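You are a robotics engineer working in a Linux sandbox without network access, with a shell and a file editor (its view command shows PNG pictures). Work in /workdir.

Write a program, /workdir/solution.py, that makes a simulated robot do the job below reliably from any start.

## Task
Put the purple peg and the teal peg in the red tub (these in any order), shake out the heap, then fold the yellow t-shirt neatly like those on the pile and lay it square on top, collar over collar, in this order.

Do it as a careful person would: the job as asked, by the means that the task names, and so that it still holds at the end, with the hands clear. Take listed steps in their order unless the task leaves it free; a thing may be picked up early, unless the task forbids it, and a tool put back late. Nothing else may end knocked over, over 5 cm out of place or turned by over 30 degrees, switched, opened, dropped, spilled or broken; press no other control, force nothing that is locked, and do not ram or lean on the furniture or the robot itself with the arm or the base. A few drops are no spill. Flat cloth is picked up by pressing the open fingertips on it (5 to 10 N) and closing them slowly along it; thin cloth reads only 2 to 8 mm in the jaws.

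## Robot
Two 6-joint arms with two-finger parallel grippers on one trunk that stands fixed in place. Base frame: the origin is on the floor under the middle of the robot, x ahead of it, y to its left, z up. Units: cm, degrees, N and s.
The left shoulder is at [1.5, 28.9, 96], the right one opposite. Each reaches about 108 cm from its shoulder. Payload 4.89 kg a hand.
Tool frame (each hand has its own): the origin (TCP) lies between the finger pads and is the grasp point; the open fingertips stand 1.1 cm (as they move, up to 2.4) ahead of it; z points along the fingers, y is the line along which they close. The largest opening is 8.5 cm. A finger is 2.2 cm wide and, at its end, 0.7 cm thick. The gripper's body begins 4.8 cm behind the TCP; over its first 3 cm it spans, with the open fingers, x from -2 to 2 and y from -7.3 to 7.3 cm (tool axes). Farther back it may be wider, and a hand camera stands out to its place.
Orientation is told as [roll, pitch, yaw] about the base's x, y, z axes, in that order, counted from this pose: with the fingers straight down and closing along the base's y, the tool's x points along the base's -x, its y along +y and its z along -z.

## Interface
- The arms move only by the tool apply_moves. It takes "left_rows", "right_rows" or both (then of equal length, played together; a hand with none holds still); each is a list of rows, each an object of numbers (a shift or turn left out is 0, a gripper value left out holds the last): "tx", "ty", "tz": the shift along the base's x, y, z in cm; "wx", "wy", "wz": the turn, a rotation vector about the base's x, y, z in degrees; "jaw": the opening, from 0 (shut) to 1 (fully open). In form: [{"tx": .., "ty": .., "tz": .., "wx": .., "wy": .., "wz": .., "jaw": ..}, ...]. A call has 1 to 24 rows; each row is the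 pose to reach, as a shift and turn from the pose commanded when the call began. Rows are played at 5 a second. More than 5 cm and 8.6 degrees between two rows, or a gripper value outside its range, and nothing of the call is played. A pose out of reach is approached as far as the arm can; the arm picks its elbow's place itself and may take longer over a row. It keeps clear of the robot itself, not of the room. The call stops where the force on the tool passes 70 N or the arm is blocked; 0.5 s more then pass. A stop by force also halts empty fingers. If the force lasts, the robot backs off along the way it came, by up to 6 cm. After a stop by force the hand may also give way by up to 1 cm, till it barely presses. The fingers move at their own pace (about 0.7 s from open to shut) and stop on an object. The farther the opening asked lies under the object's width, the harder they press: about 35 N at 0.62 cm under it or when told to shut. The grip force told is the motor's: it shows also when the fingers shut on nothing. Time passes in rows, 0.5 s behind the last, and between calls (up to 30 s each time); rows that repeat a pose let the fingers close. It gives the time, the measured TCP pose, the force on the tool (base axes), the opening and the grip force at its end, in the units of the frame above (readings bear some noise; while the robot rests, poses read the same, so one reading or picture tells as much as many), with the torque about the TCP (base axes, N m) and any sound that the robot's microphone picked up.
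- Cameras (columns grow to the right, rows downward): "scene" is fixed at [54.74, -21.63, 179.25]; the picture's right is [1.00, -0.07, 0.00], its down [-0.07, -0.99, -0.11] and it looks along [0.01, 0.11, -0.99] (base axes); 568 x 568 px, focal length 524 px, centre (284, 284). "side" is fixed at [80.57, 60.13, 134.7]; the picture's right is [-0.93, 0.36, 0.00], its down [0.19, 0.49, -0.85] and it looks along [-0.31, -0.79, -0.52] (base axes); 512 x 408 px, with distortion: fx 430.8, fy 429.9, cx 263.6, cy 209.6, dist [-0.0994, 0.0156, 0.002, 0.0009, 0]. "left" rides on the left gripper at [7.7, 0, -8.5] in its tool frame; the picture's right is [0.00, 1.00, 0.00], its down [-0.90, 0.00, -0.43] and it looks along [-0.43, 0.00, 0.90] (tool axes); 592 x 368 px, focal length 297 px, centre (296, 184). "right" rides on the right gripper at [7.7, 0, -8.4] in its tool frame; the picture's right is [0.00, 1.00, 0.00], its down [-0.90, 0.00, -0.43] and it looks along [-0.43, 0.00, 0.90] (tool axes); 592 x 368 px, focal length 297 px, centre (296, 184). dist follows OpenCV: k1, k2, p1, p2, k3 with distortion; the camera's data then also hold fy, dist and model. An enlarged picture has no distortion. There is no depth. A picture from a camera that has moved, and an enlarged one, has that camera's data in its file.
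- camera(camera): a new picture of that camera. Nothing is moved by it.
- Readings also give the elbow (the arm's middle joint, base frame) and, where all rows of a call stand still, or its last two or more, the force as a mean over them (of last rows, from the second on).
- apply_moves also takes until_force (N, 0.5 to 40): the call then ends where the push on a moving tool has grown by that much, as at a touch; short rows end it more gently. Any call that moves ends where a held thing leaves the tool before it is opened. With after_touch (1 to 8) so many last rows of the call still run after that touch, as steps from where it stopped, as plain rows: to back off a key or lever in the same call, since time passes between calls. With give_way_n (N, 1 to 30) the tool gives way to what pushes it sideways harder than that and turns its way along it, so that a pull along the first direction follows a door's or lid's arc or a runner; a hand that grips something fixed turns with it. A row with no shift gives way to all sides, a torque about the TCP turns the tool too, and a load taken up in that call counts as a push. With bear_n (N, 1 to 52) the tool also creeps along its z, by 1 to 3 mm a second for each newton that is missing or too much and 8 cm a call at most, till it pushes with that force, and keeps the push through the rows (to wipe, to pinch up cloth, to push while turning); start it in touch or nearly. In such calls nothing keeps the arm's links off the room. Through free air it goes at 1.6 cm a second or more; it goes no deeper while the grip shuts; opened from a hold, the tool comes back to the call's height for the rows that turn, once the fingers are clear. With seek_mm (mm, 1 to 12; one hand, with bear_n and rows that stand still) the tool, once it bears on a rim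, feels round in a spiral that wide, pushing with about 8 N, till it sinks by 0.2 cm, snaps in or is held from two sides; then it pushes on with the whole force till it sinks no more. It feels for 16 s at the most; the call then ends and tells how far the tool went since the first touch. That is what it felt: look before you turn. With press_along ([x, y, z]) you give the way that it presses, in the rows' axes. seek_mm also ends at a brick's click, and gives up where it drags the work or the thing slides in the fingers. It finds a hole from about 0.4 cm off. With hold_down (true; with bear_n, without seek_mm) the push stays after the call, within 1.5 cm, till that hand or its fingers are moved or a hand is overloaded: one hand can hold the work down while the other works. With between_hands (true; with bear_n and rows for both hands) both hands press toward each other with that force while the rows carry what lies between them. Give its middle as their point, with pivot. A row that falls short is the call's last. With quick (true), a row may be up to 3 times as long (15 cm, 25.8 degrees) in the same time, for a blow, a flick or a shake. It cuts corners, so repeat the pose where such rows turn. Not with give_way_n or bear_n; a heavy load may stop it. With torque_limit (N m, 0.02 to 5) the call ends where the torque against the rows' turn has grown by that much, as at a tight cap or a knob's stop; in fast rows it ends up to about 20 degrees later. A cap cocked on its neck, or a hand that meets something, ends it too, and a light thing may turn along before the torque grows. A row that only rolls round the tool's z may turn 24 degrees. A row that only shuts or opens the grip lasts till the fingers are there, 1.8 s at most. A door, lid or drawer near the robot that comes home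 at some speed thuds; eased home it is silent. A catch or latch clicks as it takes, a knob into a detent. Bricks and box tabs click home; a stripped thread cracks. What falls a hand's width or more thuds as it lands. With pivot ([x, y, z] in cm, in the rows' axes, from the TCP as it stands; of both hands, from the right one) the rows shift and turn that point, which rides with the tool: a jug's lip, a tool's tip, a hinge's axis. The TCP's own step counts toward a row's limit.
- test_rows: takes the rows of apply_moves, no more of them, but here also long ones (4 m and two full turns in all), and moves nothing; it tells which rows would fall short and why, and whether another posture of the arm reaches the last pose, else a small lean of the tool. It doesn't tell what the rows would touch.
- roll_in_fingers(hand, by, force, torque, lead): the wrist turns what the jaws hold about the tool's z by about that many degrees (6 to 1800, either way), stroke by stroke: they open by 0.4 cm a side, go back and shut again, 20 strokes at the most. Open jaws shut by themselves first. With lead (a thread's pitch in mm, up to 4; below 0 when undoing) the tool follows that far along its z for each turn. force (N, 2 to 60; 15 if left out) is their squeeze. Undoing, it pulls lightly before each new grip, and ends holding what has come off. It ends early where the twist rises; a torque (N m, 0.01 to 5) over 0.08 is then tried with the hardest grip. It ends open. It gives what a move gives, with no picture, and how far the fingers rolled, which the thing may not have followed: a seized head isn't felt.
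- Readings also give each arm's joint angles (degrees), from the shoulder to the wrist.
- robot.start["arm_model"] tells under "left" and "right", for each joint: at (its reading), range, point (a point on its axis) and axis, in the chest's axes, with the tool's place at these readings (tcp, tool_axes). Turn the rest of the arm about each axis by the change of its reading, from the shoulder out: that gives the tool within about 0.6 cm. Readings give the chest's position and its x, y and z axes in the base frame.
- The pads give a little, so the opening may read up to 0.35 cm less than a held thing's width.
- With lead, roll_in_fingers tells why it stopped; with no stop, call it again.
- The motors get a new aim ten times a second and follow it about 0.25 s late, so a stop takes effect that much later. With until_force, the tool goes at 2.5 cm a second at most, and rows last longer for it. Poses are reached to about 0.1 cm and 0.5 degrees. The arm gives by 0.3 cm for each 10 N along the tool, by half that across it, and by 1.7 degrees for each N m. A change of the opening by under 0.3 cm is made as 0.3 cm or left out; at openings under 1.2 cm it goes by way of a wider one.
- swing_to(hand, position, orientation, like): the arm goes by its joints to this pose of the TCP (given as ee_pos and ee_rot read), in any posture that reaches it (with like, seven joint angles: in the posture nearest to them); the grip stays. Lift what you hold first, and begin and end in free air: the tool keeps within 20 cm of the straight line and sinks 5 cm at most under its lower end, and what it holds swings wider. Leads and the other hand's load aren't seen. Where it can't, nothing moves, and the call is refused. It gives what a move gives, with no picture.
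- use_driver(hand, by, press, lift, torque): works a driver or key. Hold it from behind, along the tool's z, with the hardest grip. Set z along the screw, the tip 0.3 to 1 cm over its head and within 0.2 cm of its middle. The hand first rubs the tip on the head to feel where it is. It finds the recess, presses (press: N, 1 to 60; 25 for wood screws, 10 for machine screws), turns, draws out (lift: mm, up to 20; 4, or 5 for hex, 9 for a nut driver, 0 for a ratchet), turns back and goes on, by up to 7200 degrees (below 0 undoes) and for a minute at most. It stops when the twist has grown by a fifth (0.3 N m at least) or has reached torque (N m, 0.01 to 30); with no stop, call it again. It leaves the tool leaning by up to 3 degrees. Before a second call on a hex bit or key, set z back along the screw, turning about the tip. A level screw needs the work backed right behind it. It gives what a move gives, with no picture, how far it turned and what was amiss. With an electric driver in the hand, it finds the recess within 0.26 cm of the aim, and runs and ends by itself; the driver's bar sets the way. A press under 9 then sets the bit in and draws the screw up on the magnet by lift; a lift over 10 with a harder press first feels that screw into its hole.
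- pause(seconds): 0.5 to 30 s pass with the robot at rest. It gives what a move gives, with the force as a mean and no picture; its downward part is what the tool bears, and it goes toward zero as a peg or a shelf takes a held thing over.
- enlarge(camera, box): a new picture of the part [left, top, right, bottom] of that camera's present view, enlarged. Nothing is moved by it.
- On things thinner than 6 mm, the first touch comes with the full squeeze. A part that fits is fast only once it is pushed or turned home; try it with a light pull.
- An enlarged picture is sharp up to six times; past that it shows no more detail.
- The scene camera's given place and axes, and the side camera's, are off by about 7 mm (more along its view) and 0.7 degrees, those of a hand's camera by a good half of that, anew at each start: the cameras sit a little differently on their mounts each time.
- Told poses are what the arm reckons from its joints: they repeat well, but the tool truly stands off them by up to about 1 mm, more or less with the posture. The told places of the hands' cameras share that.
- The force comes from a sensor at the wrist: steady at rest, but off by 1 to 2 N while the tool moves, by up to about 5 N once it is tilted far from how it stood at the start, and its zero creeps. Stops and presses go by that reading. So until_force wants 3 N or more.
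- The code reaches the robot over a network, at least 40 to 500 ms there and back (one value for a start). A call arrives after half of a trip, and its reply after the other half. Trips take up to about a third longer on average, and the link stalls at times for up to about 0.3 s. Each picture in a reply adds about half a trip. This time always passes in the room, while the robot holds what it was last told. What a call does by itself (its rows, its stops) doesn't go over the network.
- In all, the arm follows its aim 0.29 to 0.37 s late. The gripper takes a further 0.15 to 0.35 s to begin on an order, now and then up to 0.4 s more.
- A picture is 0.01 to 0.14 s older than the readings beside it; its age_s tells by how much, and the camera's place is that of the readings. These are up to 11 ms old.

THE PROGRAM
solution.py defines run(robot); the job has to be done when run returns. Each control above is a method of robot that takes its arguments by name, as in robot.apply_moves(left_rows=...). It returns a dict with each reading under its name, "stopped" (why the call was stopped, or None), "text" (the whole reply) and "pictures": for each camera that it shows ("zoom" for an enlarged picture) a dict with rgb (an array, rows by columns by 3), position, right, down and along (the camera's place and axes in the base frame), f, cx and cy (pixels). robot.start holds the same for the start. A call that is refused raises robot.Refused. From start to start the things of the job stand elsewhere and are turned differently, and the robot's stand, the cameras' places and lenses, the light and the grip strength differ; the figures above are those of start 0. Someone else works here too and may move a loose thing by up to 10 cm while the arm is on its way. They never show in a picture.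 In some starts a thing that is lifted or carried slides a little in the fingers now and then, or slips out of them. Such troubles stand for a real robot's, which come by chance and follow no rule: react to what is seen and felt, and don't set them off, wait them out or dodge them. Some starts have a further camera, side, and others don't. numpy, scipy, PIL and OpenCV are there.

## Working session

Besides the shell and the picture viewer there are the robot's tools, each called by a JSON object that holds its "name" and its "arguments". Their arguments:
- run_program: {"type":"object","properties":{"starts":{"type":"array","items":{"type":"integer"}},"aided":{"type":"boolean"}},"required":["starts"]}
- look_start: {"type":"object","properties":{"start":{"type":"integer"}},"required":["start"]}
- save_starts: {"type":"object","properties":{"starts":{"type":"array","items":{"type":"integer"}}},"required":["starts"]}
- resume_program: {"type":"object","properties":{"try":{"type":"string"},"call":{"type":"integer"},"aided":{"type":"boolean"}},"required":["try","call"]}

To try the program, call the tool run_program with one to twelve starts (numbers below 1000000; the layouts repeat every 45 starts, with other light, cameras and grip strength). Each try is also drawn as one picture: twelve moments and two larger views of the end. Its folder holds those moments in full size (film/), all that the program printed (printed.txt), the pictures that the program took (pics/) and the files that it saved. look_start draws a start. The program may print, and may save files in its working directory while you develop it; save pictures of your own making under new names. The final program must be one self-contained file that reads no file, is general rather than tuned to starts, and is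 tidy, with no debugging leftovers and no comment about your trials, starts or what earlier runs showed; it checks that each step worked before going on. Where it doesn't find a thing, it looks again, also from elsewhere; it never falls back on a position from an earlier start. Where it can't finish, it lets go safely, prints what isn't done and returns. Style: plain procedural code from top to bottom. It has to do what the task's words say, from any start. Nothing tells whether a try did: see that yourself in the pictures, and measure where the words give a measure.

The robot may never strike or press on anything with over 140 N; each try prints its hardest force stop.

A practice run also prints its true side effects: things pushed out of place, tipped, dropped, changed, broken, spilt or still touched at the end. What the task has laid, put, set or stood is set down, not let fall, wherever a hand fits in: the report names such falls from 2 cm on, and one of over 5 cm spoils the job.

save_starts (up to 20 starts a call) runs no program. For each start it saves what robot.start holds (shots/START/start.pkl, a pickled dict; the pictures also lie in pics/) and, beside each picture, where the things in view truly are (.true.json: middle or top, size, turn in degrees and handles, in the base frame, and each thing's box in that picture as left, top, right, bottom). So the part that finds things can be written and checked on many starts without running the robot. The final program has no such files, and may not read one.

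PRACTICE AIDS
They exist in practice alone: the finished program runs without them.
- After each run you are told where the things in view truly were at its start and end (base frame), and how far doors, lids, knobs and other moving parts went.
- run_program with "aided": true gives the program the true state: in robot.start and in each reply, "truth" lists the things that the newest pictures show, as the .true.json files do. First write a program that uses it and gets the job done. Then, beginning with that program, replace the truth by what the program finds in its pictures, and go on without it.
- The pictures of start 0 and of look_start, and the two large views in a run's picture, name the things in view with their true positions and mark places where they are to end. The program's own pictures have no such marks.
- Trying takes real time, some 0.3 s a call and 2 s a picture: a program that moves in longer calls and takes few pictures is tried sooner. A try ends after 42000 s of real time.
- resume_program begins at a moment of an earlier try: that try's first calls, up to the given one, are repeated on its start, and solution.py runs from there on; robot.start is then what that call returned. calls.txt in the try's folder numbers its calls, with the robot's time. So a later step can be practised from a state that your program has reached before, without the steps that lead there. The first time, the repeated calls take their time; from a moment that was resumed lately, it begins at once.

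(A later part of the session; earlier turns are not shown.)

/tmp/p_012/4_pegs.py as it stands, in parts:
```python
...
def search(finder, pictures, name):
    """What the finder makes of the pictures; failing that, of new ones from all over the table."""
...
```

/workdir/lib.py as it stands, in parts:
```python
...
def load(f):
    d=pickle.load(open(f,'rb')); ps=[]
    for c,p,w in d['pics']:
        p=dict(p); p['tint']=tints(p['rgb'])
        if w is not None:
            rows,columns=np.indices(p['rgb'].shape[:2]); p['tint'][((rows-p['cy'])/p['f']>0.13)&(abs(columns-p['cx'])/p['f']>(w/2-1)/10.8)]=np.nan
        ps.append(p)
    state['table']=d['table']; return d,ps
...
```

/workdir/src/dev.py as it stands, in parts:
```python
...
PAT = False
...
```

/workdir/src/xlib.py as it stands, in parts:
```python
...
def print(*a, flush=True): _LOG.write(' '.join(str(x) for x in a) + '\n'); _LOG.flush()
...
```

View /workdir/pics/b12.png

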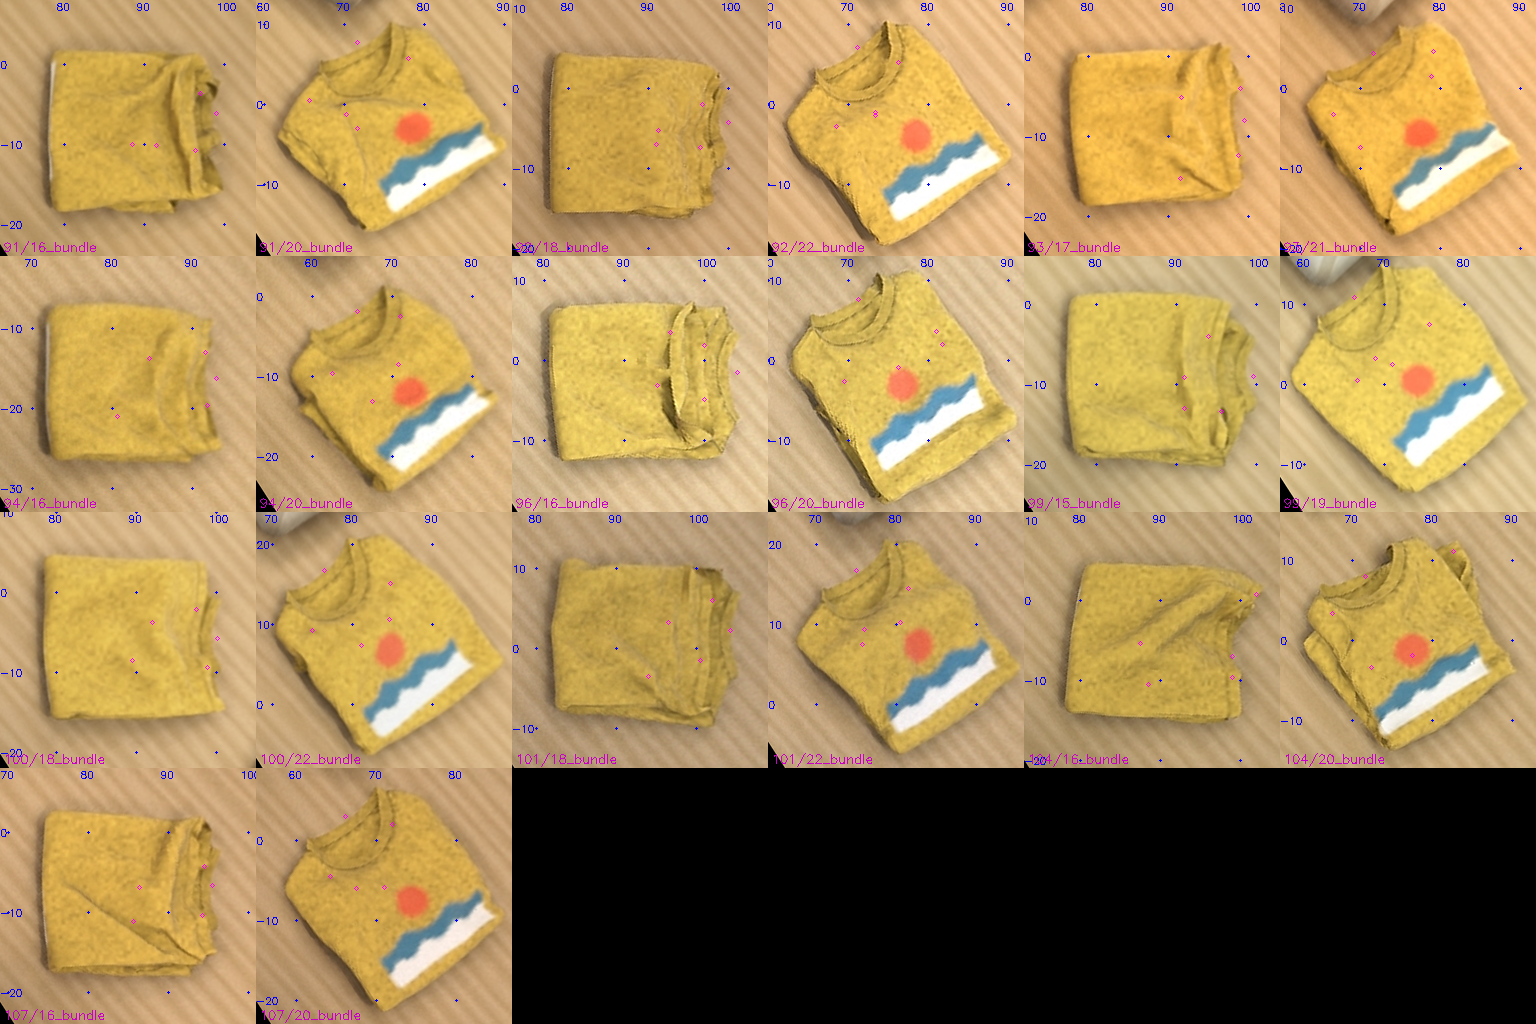

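View /workdir/pics/m.png

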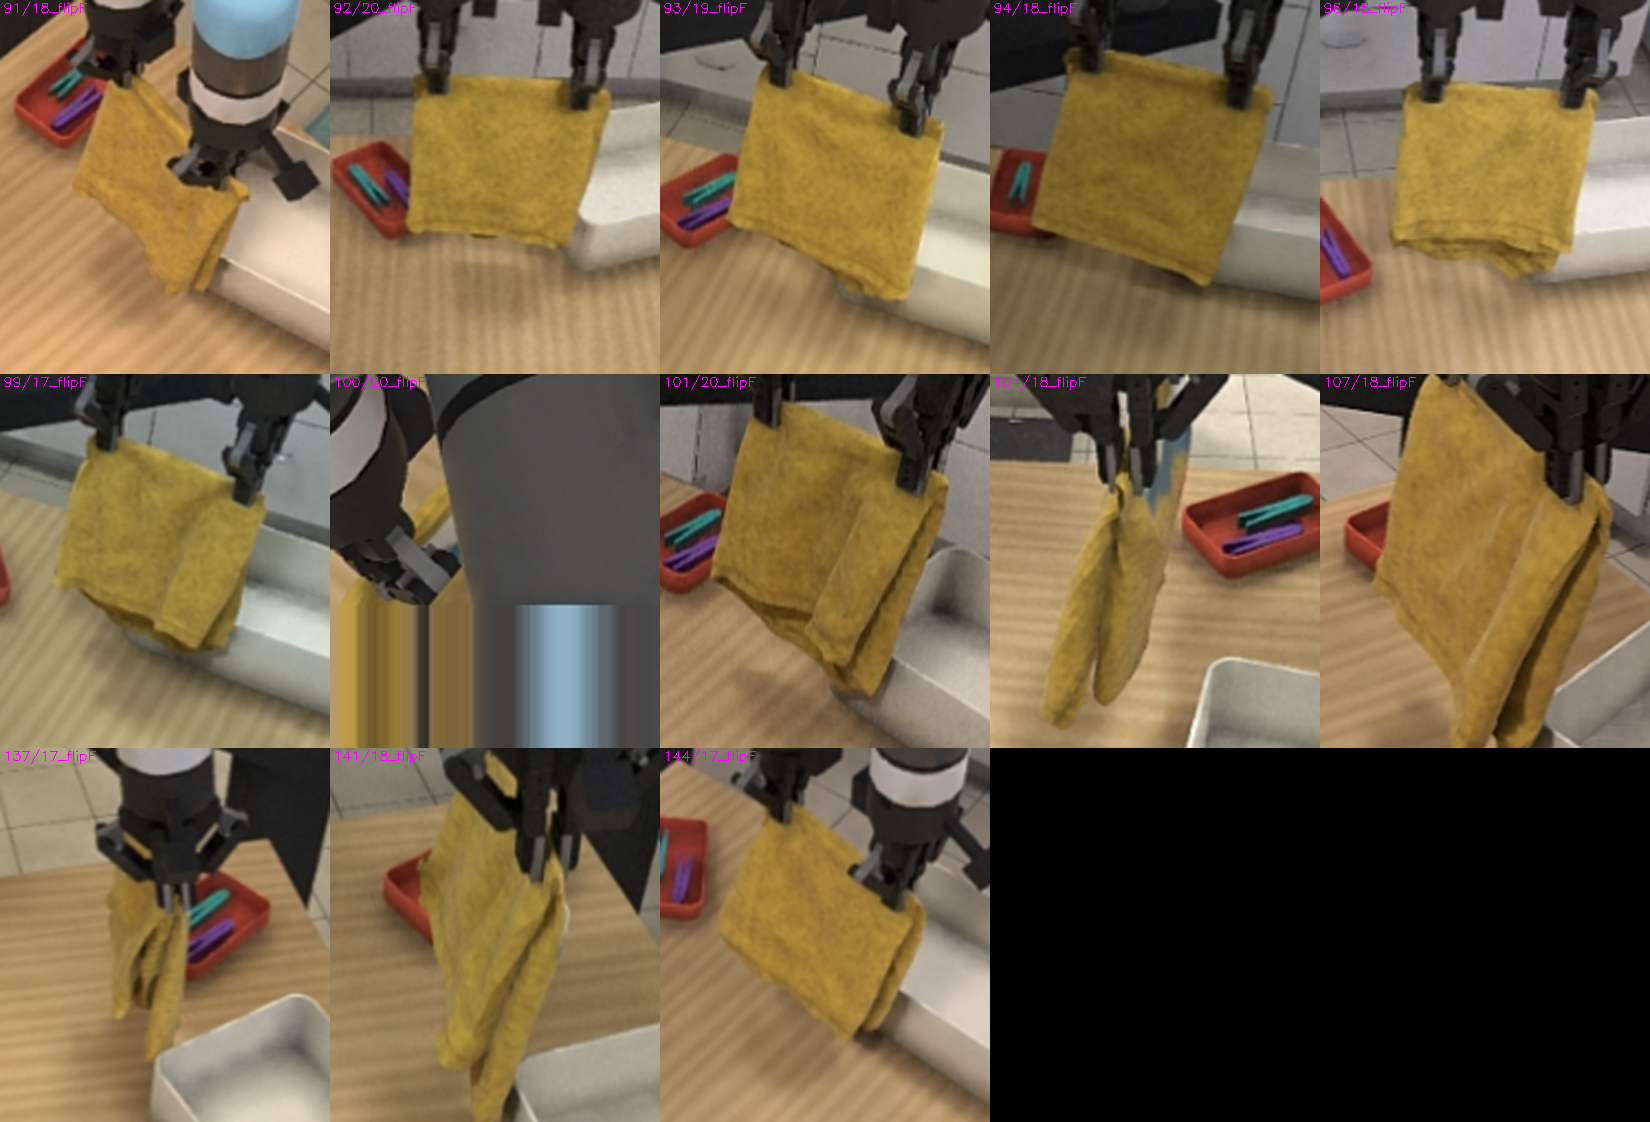

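```bash
cd /workdir && cat > /tmp/fl.py <<'E'
import sys,glob,re
for run in sys.argv[1:]:
  for d in sorted(glob.glob(f'/workdir/runs/{run}_start*')):
    L=open(d+'/log.txt').read().split('\n')
    if 'FLIP:H' in L[0] or 'FLIP:C' in L[0]: continue
    b=[i for i,l in enumerate(L) if l.startswith('bundle')]
    if len(b)<2: continue
    g=lambda l,k: float(re.search(k+r':([-\d.]+)',l).group(1))
    st=[l for l in L if l.startswith('strip')][-1]
    pl=[l for l in L if l.startswith('pile felt')][-1]
    ws=[(l.split()[1].split('<')[0],re.findall(r'F\[ *[-\d.]+ +[-\d.]+ +([-\d.]+) *\] w([\d.]+)',l)) for l in L[b[0]:b[1]] if l.startswith('  . pinch<') or l.startswith('  . turn_over')]
    print(d.split('/')[-1],'pile %.1f strip %.1fx%.1f pre %.1fx%.1f post %.1fx%.1f dL %.1f'%(g(pl,'length'),g(st,'width'),g(st,'length'),g(L[b[0]],'width'),g(L[b[0]],'length'),g(L[b[-1]],'width'),g(L[b[-1]],'length'),g(L[b[-1]],'length')-g(L[b[0]],'length')),' '.join('%s/%s'%(','.join(x[0] for x in w),','.join(x[1] for x in w)) for _,w in ws[:3]))
E
python3 /tmp/fl.py 012 013; grep -A30 "^bundle" runs/013_start137/log.txt | grep -v TRUTH | cut -c1-260
```

```text
012_start100 pile 20.7 strip 19.2x43.1 pre 19.6x21.3 post 20.3x23.2 dL 1.9 10.8,10.9/5.20,5.16 12.4,13.2/0.80,1.00 -0.4,-1./0.72,0.80
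012_start101 pile 21.2 strip 18.1x41.9 pre 18.2x21.3 post 18.6x21.9 dL 0.6 9.7,9.5/5.22,5.22 9.8,11.6/0.85,1.04 -0.3,-0.1/0.67,0.85
012_start104 pile 21.3 strip 17.9x42.8 pre 18.4x21.6 post 20.4x21.8 dL 0.2 10.4,8.5/5.05,5.12 10.5,9.2/0.72,0.72 0.,0.1/0.65,0.72
012_start107 pile 21.1 strip 18.7x42.9 pre 19.3x21.1 post 20.1x21.1 dL -0.0 10.2,9.4/5.16,5.12 11.7,12.7/0.68,0.72 -1.1,-0.1/0.65,0.65
012_start91 pile 20.2 strip 18.5x40.6 pre 19.4x20.3 post 21.1x19.7 dL -0.5 8.,11.6/5.03,5.11 8.3,13.9/0.70,0.70 -0.2,0.1/0.66,0.62
012_start92 pile 20.4 strip 18.0x42.8 pre 19.2x20.7 post 20.1x22.6 dL 2.0 9.6,10.9/5.16,5.16 12.4,12.4/0.77,0.72 -0.1,-0.4/0.67,0.65
012_start93 pile 20.2 strip 18.5x42.5 pre 18.6x20.6 post 19.3x22.0 dL 1.4 8.9,9.2/5.08,5.14 9.,10./0.73,0.73 0.5,-0.4/0.66,0.66
012_start94 pile 19.8 strip 18.1x42.8 pre 18.9x20.2 post 19.6x19.4 dL -0.8 10.4,9.5/5.13,5.13 10.4,12.8/0.84,0.68 -0.5,-0.4/0.76,0.65
012_start96 pile 21.0 strip 18.2x41.9 pre 18.6x22.3 post 19.6x24.5 dL 2.2 10.5,9.2/5.04,5.12 10.2,10.4/0.68,0.76 0.1,-0.1/0.52,0.72
012_start99 pile 20.9 strip 18.6x42.5 pre 19.9x22.1 post 20.9x24.5 dL 2.4 8.,11.7/5.08,5.13 8.8,13.7/0.61,0.64 -0.1,-0.7/0.55,0.55
013_start137 pile 20.9 strip 16.9x42.7 pre 18.1x22.3 post 19.0x24.3 dL 2.0 8.1,9.9/5.12,5.08 10.6,10.6/0.76,0.72 -0.4,-0.1/0.72,0.68
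013_start141 pile 21.2 strip 17.1x42.0 pre 17.4x21.7 post 18.3x24.1 dL 2.4 7.7,9.6/5.12,5.15 7.8,13.4/0.81,0.81 0.4,0./0.73,0.73
013_start144 pile 20.8 strip 17.6x41.2 pre 19.0x20.7 post 20.9x21.0 dL 0.2 9.8,10./5.24,5.24 11.3,11.8/0.87,0.87 -0.8,0./0.78,0.71
bundle {origin:[79.8 -2.8] axis:<-5.9> width:18.11 length:22.34 middle:[90.9 -4. ] sides:[9.415 9.349] area:397.8}
site 0.3051 [ 82. -10.] 125
  . travel<pinch n11  clk 213.2 real 5813 | [ 81.8   3.9  76.2 -96.2   0.1   0.5] F[0.1 0.2 0.4] w5.04 | [80.7 -9.7 76.2 84.1  0.1 -0. ] F[-0.1  0.4 -0.1] w5.00  
  . pinch<pinch_edge n3  clk 214.6 real 5866 | [ 82.    3.9  74.3 -96.2   0.7   0.3] F[1.1 1.  8.1] w5.12 | [80.9 -9.7 74.3 84.1  0.9  0. ] F[ 1.  -0.4  9.9] w5.08  
  . pinch<pinch_edge n5  clk 221.1 real 6720 | [ 83.6   3.6  74.7 -96.1   0.3  -0. ] F[-3.4  1.  10.6] w0.76 | [82.4 -9.9 74.8 84.1  0.3 -0. ] F[-2.7  1.4 10.6] w0.72  
flip -49.09 {left:[  72.6   15.5  100.3 -145.    -3.6    7.3    0. ] right:[ 61.2   7.6 100.3  35.   -3.6   7.3   0. ]} {left:[  85.9   -3.6   75.6 -145.     6.4    2.3    0. ] right:[ 74.6 -11.5  75.6  35.   -8.6  12.3   0. ]}
  . turn_over<persist n22  clk 226.3 real 7073 | [  72.6   15.6  100.3 -145.    -3.3    7.3] F[-0.2 -0.6 -0.4] w0.72 | [ 61.2   7.5 100.3  35.2  -3.5   7.1] F[ 0.9  0.9 -0.1] w0.68  
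  . turn_over<persist n17  clk 230.7 real 7359 | [  86.    -3.5   75.6 -145.5    6.7    2.6] F[-0.2  1.1  2.6] w0.72 | [ 74.6 -11.5  75.7  34.9  -8.6  12.2] F[0.8 1.8 3.5] w0.72  
  . release<turn_over n1  clk 232.2 real 7452 | [  86.    -3.5   75.6 -145.4    6.7    2.6] F[0.6 0.6 0.8] w3.52 | [ 74.6 -11.6  75.6  34.9  -8.6  12.3] F[0.9 0.2 1.2] w3.52  
  . release<turn_over n4  clk 233.9 real 7541 | [  87.9   -6.2   80.6 -145.2   11.7   -2.8] F[ 1.2 -0.2 -0.1] w3.52 | [ 76.5 -14.2  80.6  34.9  -8.6  12.3] F[0.8 0.1 0.5] w3.52  
  . travel<pile_pictures n20  clk 238.7 real 7557 | [ 52.   36.1 112.   -0.   -0.2   0.1] F[ 0.2 -0.5  0. ] w3.52 | [ 94.  -30.5 106.  -41.6  13.2 -11.8] F[-0.8 -0.6 -1.3] w8.53  
  . travel<pile_pictures n11  clk 241.8 real 7568 | [ 52.   36.  112.   -0.   -0.3   0.2] F[0.4 0.4 0.1] w3.52 | [ 94.2 -52.4 106.   42.2  13.2  12.1] F[ 0.6 -0.2 -0.3] w8.53  
collar detail 0.0177 0.0053
pile {origin:[100.6 -50.2] axis:<57.5> width:17.23 length:20.96 middle:[106.2 -41.4] sides:[8.876 8.754] area:350.9 height:4.011}
  . travel<look n13  clk 245.3 real 7580 | [ 63.9   6.9 114.4 -33.3   7.2  -4.4] F[0.  0.4 0.3] w8.48 | [ 63.8  -8.6 114.4  33.2   7.6   4.8] F[ 0.9  0.  -0.3] w8.53  
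bundle {origin:[ 83.2 -11.3] axis:<125.4> width:19.04 length:24.31 middle:[76.2 -1.4] sides:[9.731 9.88] area:449.2}
  . travel<pinch n7  clk 247.9 real 7589 | [ 52.1  36.1 112.   -0.1  -0.1   0.1] F[ 0.4  0.  -0.2] w8.48 | [ 63.8  -8.6 114.4  33.2   7.5   4.9] F[ 0.9 -0.3  0.3] w8.53  
  . travel<pinch n11  clk 251 real 7626 | [ 52.1  36.  112.   -0.2  -0.1   0.2] F[0.  0.1 0.2] w8.48 | [88.6 -5.1 76.1 75.4 -0.1  0.1] F[-0.7 -0.5  0.5] w5.00  
  . pinch<pinch_edge n3  clk 252.3 real 7686 | [ 52.   36.  112.   -0.2  -0.1   0.2] F[0.1 0.1 0. ] w8.48 | [88.6 -5.1 74.6 75.4 -0.5  0.2] F[-3.4  0.  13.9] w5.12  
  . pinch<pinch_edge n5  clk 254.3 real 7766 | [ 52.   36.  112.   -0.2  -0.1   0.2] F[-0.1  0.5 -0.1] w8.48 | [87.2 -4.6 75.  75.5  0.8  0.1] F[ 2.7  0.1 15.1] w0.56  
drag [-8.5 -6.7] [106.9 -52.7] 16.74
path miss 0.6248 slant 26.27 14.56 reach 103.3
goals {right:[108.7 -32.   92.   37.3  36.4  17.3   0. ]} {right:[108.6 -44.1  92.   18.9  35.6  14.4   0. ]} {right:[106.9 -52.7  79.2   8.1  28.4  14.9   0. ]}
  . draw_onto_pile<persist n18  clk 259 real 7995 | [ 52.1  36.1 112.   -0.2  -0.1   0.2] F[ 0.2  0.7 -0.5] w8.48 | [107.6 -27.3  92.   44.2  30.1  16.2] F[ 1.6 -1.4  0.1] w0.52  
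  . travel<draw_onto_pile n8  clk 261.4 real 8234 | [ 66.   12.  120.  -50.2  21.8 -24.8] F[0.5 0.9 1.9] w8.48 | [107.6 -27.3  92.   44.2  30.1  16.2] F[ 1.3 -0.4  0.1] w0.52  
  . draw_onto_pile<persist n7  clk 263.7 real 8410 | [ 66.   12.  120.  -50.2  21.9 -24.8] F[0.5 0.9 1.8] w8.48 | [108.8 -42.4  92.   21.6  35.1  14. ] F[ 1.4 -0.7 -0.3] w0.48  
  . draw_onto_pile<persist n9  clk 266.3 real 8570 | [ 66.   12.  120.  -50.2  22.  -24.9] F[0.7 0.8 1.4] w8.48 | [107.  -52.6  79.6   8.1  28.8  15.3] F[1.9 3.  9.2] w0.52  
  . release<draw_onto_pile n1  clk 269.2 real 8673 | [ 66.   12.1 120.  -50.2  21.9 -24.8] F[0.9 0.9 1.5] w8.48 | [107.  -52.4  79.9   8.1  29.   16. ] F[ 1.  -1.4  0.6] w4.00  
  . release<draw_onto_pile n3  clk 270.6 real 8703 | [ 66.   12.  120.  -50.2  21.9 -24.8] F[0.6 0.7 1.8] w8.48 | [107.1 -55.3  84.2   7.9  33.2  14.9] F[ 2.  -1.   0.4] w4.00  
  . travel<pile_pictures n10  clk 274.3 real 8713 | [ 52.1  36.  112.   -0.3  -0.3   0.1] F[-0.1  0.4  0.2] w8.48 | [ 94.  -30.7 105.9 -41.5  13.3 -11.8] F[-0.9 -0.5 -1.6] w8.53  
  . travel<pile_pictures n11  clk 278.4 real 8723 | [ 52.1  36.1 112.   -0.3  -0.3   0.1] F[ 0.  -0.1 -0.5] w8.48 | [ 94.1 -52.3 106.   42.1  13.5  11.9] F[ 1.2 -0.7  0. ] w8.53  
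laid {origin:[101.8 -50.2] axis:<59.3> width:18.44 length:22.06 middle:[107.5 -40.8] sides:[9.59 9.448] area:299.4} off [ 1.2 -0.7]
```

```bash
cd /workdir && cat > /tmp/oc.py <<'E'
import sys,glob,re,pickle,numpy as np
np.set_printoptions(precision=1,suppress=True,linewidth=200)
for run in sys.argv[1:]:
  for d in sorted(glob.glob(f'/workdir/runs/{run}_start*')):
    L=open(d+'/log.txt').read().split('\n')
    if 'FLIP:H' in L[0] or 'FLIP:C' in L[0]: continue
    fr=[l for l in L if l.startswith(('bundle','laid'))]; fs=[f for f in sorted(glob.glob(d+'/*.pkl')) if f.endswith(('bundle.pkl','laid.pkl'))]
    if len(fr)<2: continue
    print(d.split('/')[-1],L[0][8:])
    for k,(l,f) in enumerate(list(zip(fr,fs))[:3]):
        o=np.array(re.search(r'origin:\[([^\]]*)\]',l).group(1).split(),float); a=np.radians(float(re.search(r'axis:<([^>]*)>',l).group(1)))
        A=np.array([[np.cos(a),np.sin(a)],[-np.sin(a),np.cos(a)]])*([[1],[-1]] if k==0 else 1)
        t=pickle.load(open(f,'rb'))['truth']['yellow t-shirt']
        print('   ',l.split()[0].ljust(7),re.search(r'width:\S+ length:\S+',l).group(0).ljust(26),*[str(A@(np.array(c[:2])-o)).ljust(12) for c in t['own_corners']],'neck',A@(np.array(t['neck'][:2])-o),'c',A@(np.array(t['centre'][:2])-o))
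E
python3 /tmp/oc.py 012 013; grep "TRUTH lay2" runs/013_start137/log.txt
```

```text
012_start100 {CORNER_TWIST:0 DRAG_LIFT:2.5 PAT:True FLIP_DRAG:6}
    bundle  width:19.62 length:21.33   [20.2  3. ]  [18.7 -4.2]  [10.9  2.3]  [13.1 -2.4]  neck [21.4 -0.7] c [ 9.7 -0.4]
    bundle  width:20.27 length:23.22   [18.1  6.1]  [16.8 -5.2]  [12.9  2.5]  [13.3 -2.3]  neck [23.1  0.3] c [10.3  0. ]
    laid    width:19.97 length:19.86   [17.  6.]    [15.2 -5.7]  [10.7  2.3]  [11.8 -1.6]  neck [21.2 -1.1] c [ 8.5 -0.1]
012_start101 {CORNER_TWIST:40 DRAG_LIFT:2.5 PAT:True FLIP_DRAG:3}
    bundle  width:18.2 length:21.3     [18.6  2.4]  [19.5 -5.2]  [12.1  4.7]  [14.2 -2.2]  neck [22.  -1.6] c [9.9 0.3]
    bundle  width:18.55 length:21.88   [15.   2.3]  [15.4 -5.4]  [13.7  3.6]  [12.8 -1.8]  neck [21.3 -1.8] c [9.3 0.2]
    laid    width:19.09 length:19.4    [16.9  4.6]  [17.9 -2. ]  [12.8  4.6]  [14.3 -0.2]  neck [22.3 -1.9] c [10.   0.7]
012_start104 {CORNER_TWIST:0 DRAG_LIFT:4.5 PAT:True FLIP_DRAG:3}
    bundle  width:18.43 length:21.6    [20.2  3.9]  [22.8 -6.6]  [8.5 0.1]    [9.8 5.2]    neck [20.2  1.2] c [9.9 0.8]
    bundle  width:20.42 length:21.81   [18.2  6.4]  [ 17.9 -10.6] [9.  0.2]    [10.1  5.4]  neck [20.4  0.6] c [9.3 0.6]
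    laid    width:20.28 length:20.27   [19.9  5.5]  [ 18.3 -11.4] [ 9.  -0.2]  [10.9  5.3]  neck [20.3 -1.2] c [9.3 0.1]
012_start107 {CORNER_TWIST:40 DRAG_LIFT:4.5 PAT:True FLIP_DRAG:6}
    bundle  width:19.31 length:21.1    [20.1  2.2]  [20.1 -3.9]  [11.5  3.3]  [12.1 -1. ]  neck [21.3 -1.5] c [ 9.8 -0.3]
    bundle  width:20.09 length:21.07   [16.3  4.4]  [16.7 -5.6]  [13.1  2.8]  [11.1 -0.1]  neck [21.1 -1.7] c [8.6 0. ]
    laid    width:20.99 length:20.19   [18.9  6.2]  [18.2 -4.2]  [13.6  3.1]  [13.5  0.9]  neck [21.  -2.2] c [9.7 0.5]
012_start91 {CORNER_TWIST:40 DRAG_LIFT:2.5 PAT:True FLIP_DRAG:3}
    bundle  width:19.41 length:20.26   [18.   2.2]  [18.6 -4.9]  [10.2  1.6]  [13.2  1.7]  neck [20.7 -2.5] c [ 9.3 -0.5]
    bundle  width:21.13 length:19.72   [17.9  5.1]  [14.2 -7.9]  [11.4  2.6]  [13.6  2.6]  neck [19.7 -4.1] c [ 8.5 -0.6]
    laid    width:20.81 length:19.23   [19.9  5.9]  [16.9 -6.7]  [12.5  3. ]  [15.4  3.8]  neck [20.4 -3.8] c [9.8 0.1]
012_start92 {CORNER_TWIST:0 DRAG_LIFT:4.5 PAT:True FLIP_DRAG:6}
    bundle  width:19.24 length:20.69   [18.   1.5]  [18.1 -3.9]  [12.5  1.5]  [12.7 -0.3]  neck [21.3 -1.7] c [ 9.3 -0.1]
    bundle  width:20.05 length:22.65   [16.3  5.7]  [17.8 -5.3]  [14.4  1.1]  [14.6  0.9]  neck [22.4 -2.5] c [9.8 0.3]
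    laid    width:21.27 length:20.83   [18.7  6.8]  [18.5 -5.1]  [13.3  0.9]  [16.7  1.1]  neck [21.3 -4.9] c [ 9.8 -0.2]
012_start93 {CORNER_TWIST:40 DRAG_LIFT:4.5 PAT:True FLIP_DRAG:3}
    bundle  width:18.57 length:20.6    [20.3  4.2]  [21.2 -4.2]  [13.9 -3.6]  [12.8  6.4]  neck [21.4 -0.1] c [10.4  0.1]
    bundle  width:19.31 length:22      [17.4  7.3]  [17.9 -7.5]  [15.3 -5.6]  [12.2  6.5]  neck [21.4 -0.9] c [ 9.8 -0.5]
    laid    width:20.21 length:20      [19.6  8.1]  [20.1 -7.2]  [15.7 -5.5]  [13.2  7.1]  neck [21.3 -2.6] c [10.3 -0.6]
012_start94 {CORNER_TWIST:0 DRAG_LIFT:2.5 PAT:True FLIP_DRAG:3}
    bundle  width:18.95 length:20.19   [19.3  2.3]  [19.  -4.3]  [8.2 3.8]    [12.  -3.4]  neck [20.5 -1.1] c [9.2 0.1]
    bundle  width:19.65 length:19.41   [14.9  4.8]  [15.3 -6.4]  [9. 3.]      [10.7 -2.4]  neck [19.1 -2.5] c [ 7.5 -0.4]
012_start96 {CORNER_TWIST:40 DRAG_LIFT:2.5 PAT:True FLIP_DRAG:6}
    bundle  width:18.57 length:22.27   [19.1  2.5]  [19.3 -4.2]  [15.  -5.9]  [13.3  0.7]  neck [23.3 -0.8] c [11.1 -0.1]
    bundle  width:19.58 length:24.5    [15.8  5.5]  [13.4 -7.4]  [15.1 -7.6]  [13.8 -1.2]  neck [23.7 -1.4] c [ 9.8 -0.8]
    laid    width:18.43 length:20.89   [18.8  5.5]  [16.  -7.4]  [19.1 -7.7]  [16.6 -1.2]  neck [24.6 -2.4] c [11.8 -1. ]
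012_start99 {CORNER_TWIST:40 DRAG_LIFT:4.5 PAT:True FLIP_DRAG:3}
    bundle  width:19.89 length:22.1    [19.4  3.3]  [17.2 -6. ]  [14.7  3.1]  [14.6 -0.7]  neck [23.2 -1.3] c [10.6  0. ]
    bundle  width:20.95 length:24.52   [16.   4.6]  [15.8 -6.8]  [16.8  1.1]  [14.8 -0. ]  neck [24.3 -1.7] c [10.3 -0.4]
013_start137 {FLIP:F DRAG_LIFT:14 CORNER_TWIST:40 LENGTH_MARGIN:1.2}
    bundle  width:18.11 length:22.34   [17.8  2.8]  [17.2 -3.2]  [13.6  4.8]  [15.  -2.9]  neck [22.9 -0.4] c [10.   0.6]
    bundle  width:19.04 length:24.31   [15.2  3.9]  [14.3 -6. ]  [15.8  4.1]  [14.3 -1.3]  neck [23.9 -1.3] c [10.1  0.6]
    laid    width:18.44 length:22.06   [19.  4.]    [14.  -4.8]  [16.8  2.1]  [18.9 -1.3]  neck [22.3 -3.4] c [10.8  0.5]
013_start141 {FLIP:F DRAG_LIFT:14 CORNER_TWIST:0 LENGTH_MARGIN:1.2}
    bundle  width:17.35 length:21.69   [18.3  4.1]  [19.1 -2. ]  [12.1  0.2]  [10.2  1.1]  neck [21.9 -1.5] c [9.9 0. ]
    bundle  width:18.29 length:24.08   [14.9  7.2]  [17.  -4.1]  [14.3  0.7]  [11.   1.6]  neck [23.6 -1.3] c [10.7  0. ]
    laid    width:18.58 length:22.13   [17.1  9.1]  [17.6 -2.6]  [15.   2.8]  [13.4  3.1]  neck [21.2 -4.6] c [10.4  0.3]
013_start144 {FLIP:F DRAG_LIFT:6 CORNER_TWIST:0 LENGTH_MARGIN:1.2}
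    bundle  width:18.98 length:20.73   [17.8  2.5]  [16.5 -4.3]  [11.6  2.6]  [10.1 -1.3]  neck [21.3  0.8] c [ 9. -0.]
    bundle  width:20.93 length:20.96   [16.2  9.8]  [13.7 -7.9]  [13.1  0.9]  [10.5 -0.9]  neck [20.7 -2.6] c [ 8.1 -0. ]
    laid    width:22.12 length:21.8    [19.1 12. ]  [16.7 -8.3]  [14.7  0.6]  [13.9 -0.2]  neck [21.7 -4.3] c [ 9.6 -0.4]
TRUTH lay2 {centre:[84.5 -3.6 74.5] top_z:77.2 own_corners:[[62.9 -16.4 75.6] [64.2 11.6 75.7] [97.2 19.1 74.9] [96.9 -23.1 74.1]] lies_open:0.93 neck:[104.2 -4.8 74.2]}
```

```bash
cd /workdir && cat > /tmp/fl2.py <<'E'
import sys,glob,re,pickle,numpy as np
np.set_printoptions(precision=1,suppress=True,linewidth=200)
for run in sys.argv[1:]:
  for d in sorted(glob.glob(f'/workdir/runs/{run}_start*')):
    L=open(d+'/log.txt').read().split('\n')
    if 'FLIP:H' in L[0] or 'FLIP:C' in L[0]: continue
    b=[l for l in L if l.startswith('bundle')]
    if len(b)<2: continue
    fs=[f for f in sorted(glob.glob(d+'/*.pkl')) if f.endswith(('bundle.pkl'))]
    def hands(l): return [np.array(x.split(),float) for x in re.findall(r'\| \[([^\]]*)\]',l)]
    i0=L.index(b[0]); p=[l for l in L[i0:] if l.startswith('  . pinch<pinch_edge')][1]; t=[l for l in L if l.startswith('  . turn_over')][-1]
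    out=[]
    for l,hl,f in ((b[0],p,fs[0]),(b[1],t,fs[1])):
        o=np.array(re.search(r'origin:\[([^\]]*)\]',l).group(1).split(),float); a=np.radians(float(re.search(r'axis:<([^>]*)>',l).group(1))); ax=np.array([np.cos(a),np.sin(a)])
        h=hands(hl); m=(h[0][:2]+h[1][:2])/2; tr=pickle.load(open(f,'rb'))['truth']['yellow t-shirt']
        out.append('fold %.1f neck %.1f hem %.1f z %.1f span %.1f'%((o-m)@ax,(np.array(tr['neck'][:2])-m)@ax,(np.mean(tr['own_corners'][:2],0)[:2]-m)@ax,(h[0][2]+h[1][2])/2-74,np.linalg.norm(h[0][:2]-h[1][:2])))
    print(d.split('/')[-1].ljust(13),'FD6' if 'FLIP_DRAG:6' in L[0] else 'FD3',' | '.join(out),re.findall(r'F\[[^\]]*\]',t))
E
python3 /tmp/fl2.py 012 013
```

```text
012_start100  FD6 fold -3.3 neck 18.1 hem 16.2 z 0.7 span 14.3 | fold -3.9 neck 19.2 hem 13.6 z 1.5 span 14.7 ['F[-1.7 -0.3  1.3]', 'F[-0.3  1.7  1.9]']
012_start101  FD3 fold -3.0 neck 19.1 hem 16.1 z 0.8 span 13.1 | fold -3.1 neck 18.2 hem 12.1 z 1.7 span 13.4 ['F[-0.6  0.5  2.4]', 'F[-0.4  0.   1.8]']
012_start104  FD3 fold -3.1 neck 17.1 hem 18.5 z 0.8 span 13.2 | fold -3.6 neck 16.8 hem 14.5 z 1.7 span 13.6 ['F[-1.8 -0.5  3.3]', 'F[0.  1.4 1.5]']
012_start107  FD6 fold -3.1 neck 18.1 hem 16.9 z 0.8 span 14.1 | fold -1.9 neck 19.2 hem 14.5 z 1.7 span 14.5 ['F[-1.2  0.3  1.9]', 'F[-0.4  1.   2.6]']
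012_start91   FD3 fold -2.9 neck 17.8 hem 15.4 z 0.8 span 14.1 | fold -2.4 neck 17.4 hem 13.7 z 1.7 span 14.6 ['F[-3.1  0.1  1.1]', 'F[-1.1  1.3  1.9]']
012_start92   FD6 fold -2.8 neck 18.5 hem 15.2 z 0.8 span 13.9 | fold -3.8 neck 18.7 hem 13.3 z 1.7 span 14.4 ['F[-1.   0.3  2.7]', 'F[0.1 0.4 2.6]']
012_start93   FD3 fold -3.0 neck 18.4 hem 17.8 z 0.8 span 13.1 | fold -3.4 neck 18.0 hem 14.2 z 1.7 span 13.3 ['F[-0.9 -0.2  2.9]', 'F[0.6 1.  1.5]']
012_start94   FD3 fold -3.0 neck 17.5 hem 16.2 z 0.7 span 13.7 | fold -2.3 neck 16.8 hem 12.9 z 1.6 span 14.0 ['F[-1.3  0.1  1.3]', 'F[0.5 2.2 2.5]']
012_start96   FD6 fold -3.0 neck 20.3 hem 16.2 z 0.8 span 13.0 | fold -3.0 neck 20.7 hem 11.6 z 1.8 span 13.4 ['F[-2.5  1.4  4.4]', 'F[0.  0.6 1. ]']
012_start99   FD3 fold -3.0 neck 20.2 hem 15.3 z 0.8 span 14.7 | fold -2.8 neck 21.5 hem 13.1 z 1.7 span 15.1 ['F[-0.9  0.2  1.1]', 'F[-0.4  1.1  1.9]']
013_start137  FD3 fold -3.2 neck 19.7 hem 14.3 z 0.8 span 13.6 | fold -4.8 neck 19.1 hem 10.0 z 1.7 span 13.9 ['F[-0.2  1.1  2.6]', 'F[0.8 1.8 3.5]']
013_start141  FD3 fold -2.8 neck 19.1 hem 15.9 z 0.9 span 12.5 | fold -4.1 neck 19.5 hem 11.9 z 1.7 span 12.8 ['F[-0.6 -0.3  2.4]', 'F[-1.  2.  2.]']
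013_start144  FD3 fold -3.1 neck 18.2 hem 14.1 z 0.8 span 14.2 | fold -3.3 neck 17.4 hem 11.7 z 1.7 span 14.6 ['F[-1.7  0.   3. ]', 'F[-1.3  1.3  3.1]']
```

```bash
cd /workdir && cat > /tmp/dr.py <<'E'
import sys,glob,re,pickle,numpy as np
np.set_printoptions(precision=1,suppress=True,linewidth=200)
for run in sys.argv[1:]:
  for d in sorted(glob.glob(f'/workdir/runs/{run}_start*')):
    L=open(d+'/log.txt').read().split('\n')
    b=[l for l in L if l.startswith('bundle')]
    if not any(l.startswith('laid') for l in L) or 'FLIP:H' in L[0]: continue
    fb=[f for f in sorted(glob.glob(d+'/*.pkl')) if f.endswith(('bundle.pkl'))][-1]; fl=[f for f in sorted(glob.glob(d+'/*.pkl')) if f.endswith(('laid.pkl'))][0]
    def hands(l): return [np.array(x.split(),float) for x in re.findall(r'\| \[([^\]]*)\]',l)]
    p=[l for l in L if l.startswith('  . pinch<pinch_edge')][-1]; t=[l for l in L if l.startswith('  . draw_onto')][-1]
    a0=float(re.search(r'axis:<([^>]*)>',b[-1]).group(1)); dl=pickle.load(open(fl,'rb')); a1=np.degrees(np.arctan2(*dl['pile']['axis'][::-1]))
    R=[]
    for hl,f,a in ((p,fb,a0),(t,fl,a1)):
        m=hands(hl)[1][:2]; tr=pickle.load(open(f,'rb'))['truth']['yellow t-shirt']
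        P=np.array([q[:2] for q in tr['own_corners']+[tr['neck'],tr['centre']]])-m
        R.append((np.linalg.norm(P,axis=1),(np.degrees(np.arctan2(P[:,1],P[:,0]))-a+180)%360-180))
    print(d.split('/')[-1].ljust(13),re.sub(r'[A-Z_]{5,}:|PAT:True','',L[0][8:]).ljust(18),'r',R[0][0],'dr',R[1][0]-R[0][0],'da',np.round(R[1][1]-R[0][1]), 'neck z',tr['neck'][2])
E
python3 /tmp/dr.py 012 013
```

```text
012_start100  {0 2.5  6}         r [21.1 14.5 14.8 12.2 22.2 11.3] dr [1.8 1.4 1.  2.  0.7 1.2] da [3. 4. 4. 7. 2. 3.] neck z 78.3
012_start101  {40 2.5  3}        r [15.8 13.3 15.6 11.8 19.8 10.1] dr [3.6 3.6 0.7 2.6 1.3 1.5] da [12. 21. 14. 13.  9. 10.] neck z 76.2
012_start104  {0 4.5  3}         r [20.3 14.6  9.5 14.5 18.7 10.1] dr [2.4 2.4 1.3 1.7 1.2 1.1] da [-6.  1. -8. -7. -5. -8.] neck z 77.8
012_start107  {40 4.5  6}        r [17.  14.  13.4 10.1 18.9  8.3] dr [3.5 2.2 1.  3.  0.4 1.5] da [ -8.  -2.  -8. -10.  -8. -11.] neck z 77.4
012_start91   {40 2.5  3}        r [20.  13.  13.3 15.1 18.5  9. ] dr [2.2 3.1 1.2 2.3 1.  1.5] da [-12.  -5. -13. -11. -10. -14.] neck z 77.0
012_start92   {0 4.5  6}         r [18.4 14.5 13.9 14.  19.6 10. ] dr [4.6 3.1 1.1 4.  0.8 1.6] da [-2.  5.  2. -3. -2. -5.] neck z 78.0
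012_start93   {40 4.5  3}        r [20.6 15.1 12.6 16.6 19.7  9.7] dr [2.6 3.3 1.4 1.3 0.3 0.9] da [-6. -1. -3. -6. -7. -9.] neck z 77.8
012_start96   {40 2.5  6}        r [18.5 10.8 12.5 12.9 21.9  9.8] dr [1.8 2.  3.3 1.9 0.  0.9] da [-12.  -8.  -8. -12. -10. -13.] neck z 74.2
013_start137  {FLIP:F 14 40 1.2} r [16.4 11.2 16.9 12.6 21.6 10.5] dr [4.5 2.3 1.  6.3 0.3 1.4] da [-13.  -0. -14. -12.  -8. -15.] neck z 75.4
013_start139  {FLIP:C 10 0 1.2}  r [17.7 14.6  9.5 12.2 17.6  8.6] dr [2.9 2.4 2.  0.2 1.1 1.6] da [  5.   9.   7. -11.   3.  -1.] neck z 79.6
013_start141  {FLIP:F 14 0 1.2}  r [17.8 13.4 12.8 11.  20.5  9.6] dr [4.2 4.2 3.9 4.5 0.5 1.9] da [ 2. 10.  6. -4. -1. -4.] neck z 76.7
013_start144  {FLIP:F 6 0 1.2}   r [24.3 13.8 16.1 12.9 21.5 11.6] dr [4.3 3.  1.7 3.7 0.9 1.5] da [ 8. 10.  7.  6.  6.  5.] neck z 78.3
013_start152  {FLIP:C 14 90 1.2} r [14.7 13.6  7.1 13.4 19.5  9. ] dr [ 5.2  0.7  1.5  5.9 -1.2  1.8] da [-10. -11. -26.  -1. -13. -15.] neck z 78.3
```

```bash
cd /workdir && python3 view.py 6 4.6 28 lay1,lay2 013 139,152,149,135,136,138,142,145,146,137,144,141; for n in 139 152 149 135 136 138 142 145 146 137 144 141; do echo -n "$n: "; grep -E "^  \. draw_taut" runs/013_start$n/log.txt | python3 -c "
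import sys,re,numpy as np
for l in sys.stdin:
    h=[np.array(x.split(),float) for x in re.findall(r'\| \[([^\]]*)\]',l)]; print('span %.1f'%np.linalg.norm(h[0][:2]-h[1][:2]),re.findall(r' w([\d.]+)',l),end='; ')
print()"; done
```

```text
139: span 38.8 ['0.49', '0.69']; span 29.0 ['0.40', '0.36']; 
152: span 39.0 ['0.61', '0.77']; span 29.9 ['0.35', '0.35']; 
149: span 40.4 ['0.81', '0.48']; span 27.6 ['0.29', '0.40']; 
135: span 38.9 ['0.70', '0.52']; span 28.5 ['0.48', '0.48']; 
136: span 37.8 ['0.45', '0.64']; span 27.4 ['0.45', '0.36']; 
138: span 39.6 ['0.65', '0.58']; span 29.0 ['0.32', '0.29']; 
142: span 39.0 ['0.68', '0.46']; span 27.3 ['0.30', '0.34']; 
145: span 33.3 ['0.39', '0.44']; span 23.2 ['0.39', '0.39']; 
146: span 39.1 ['0.48', '0.64']; span 27.9 ['0.32', '0.40']; 
137: span 38.0 ['0.60', '0.80']; span 28.8 ['0.36', '0.32']; 
144: span 38.0 ['0.59', '0.78']; span 27.6 ['0.37', '0.31']; 
141: span 39.9 ['0.73', '0.45']; span 27.5 ['0.36', '0.36']; 
```

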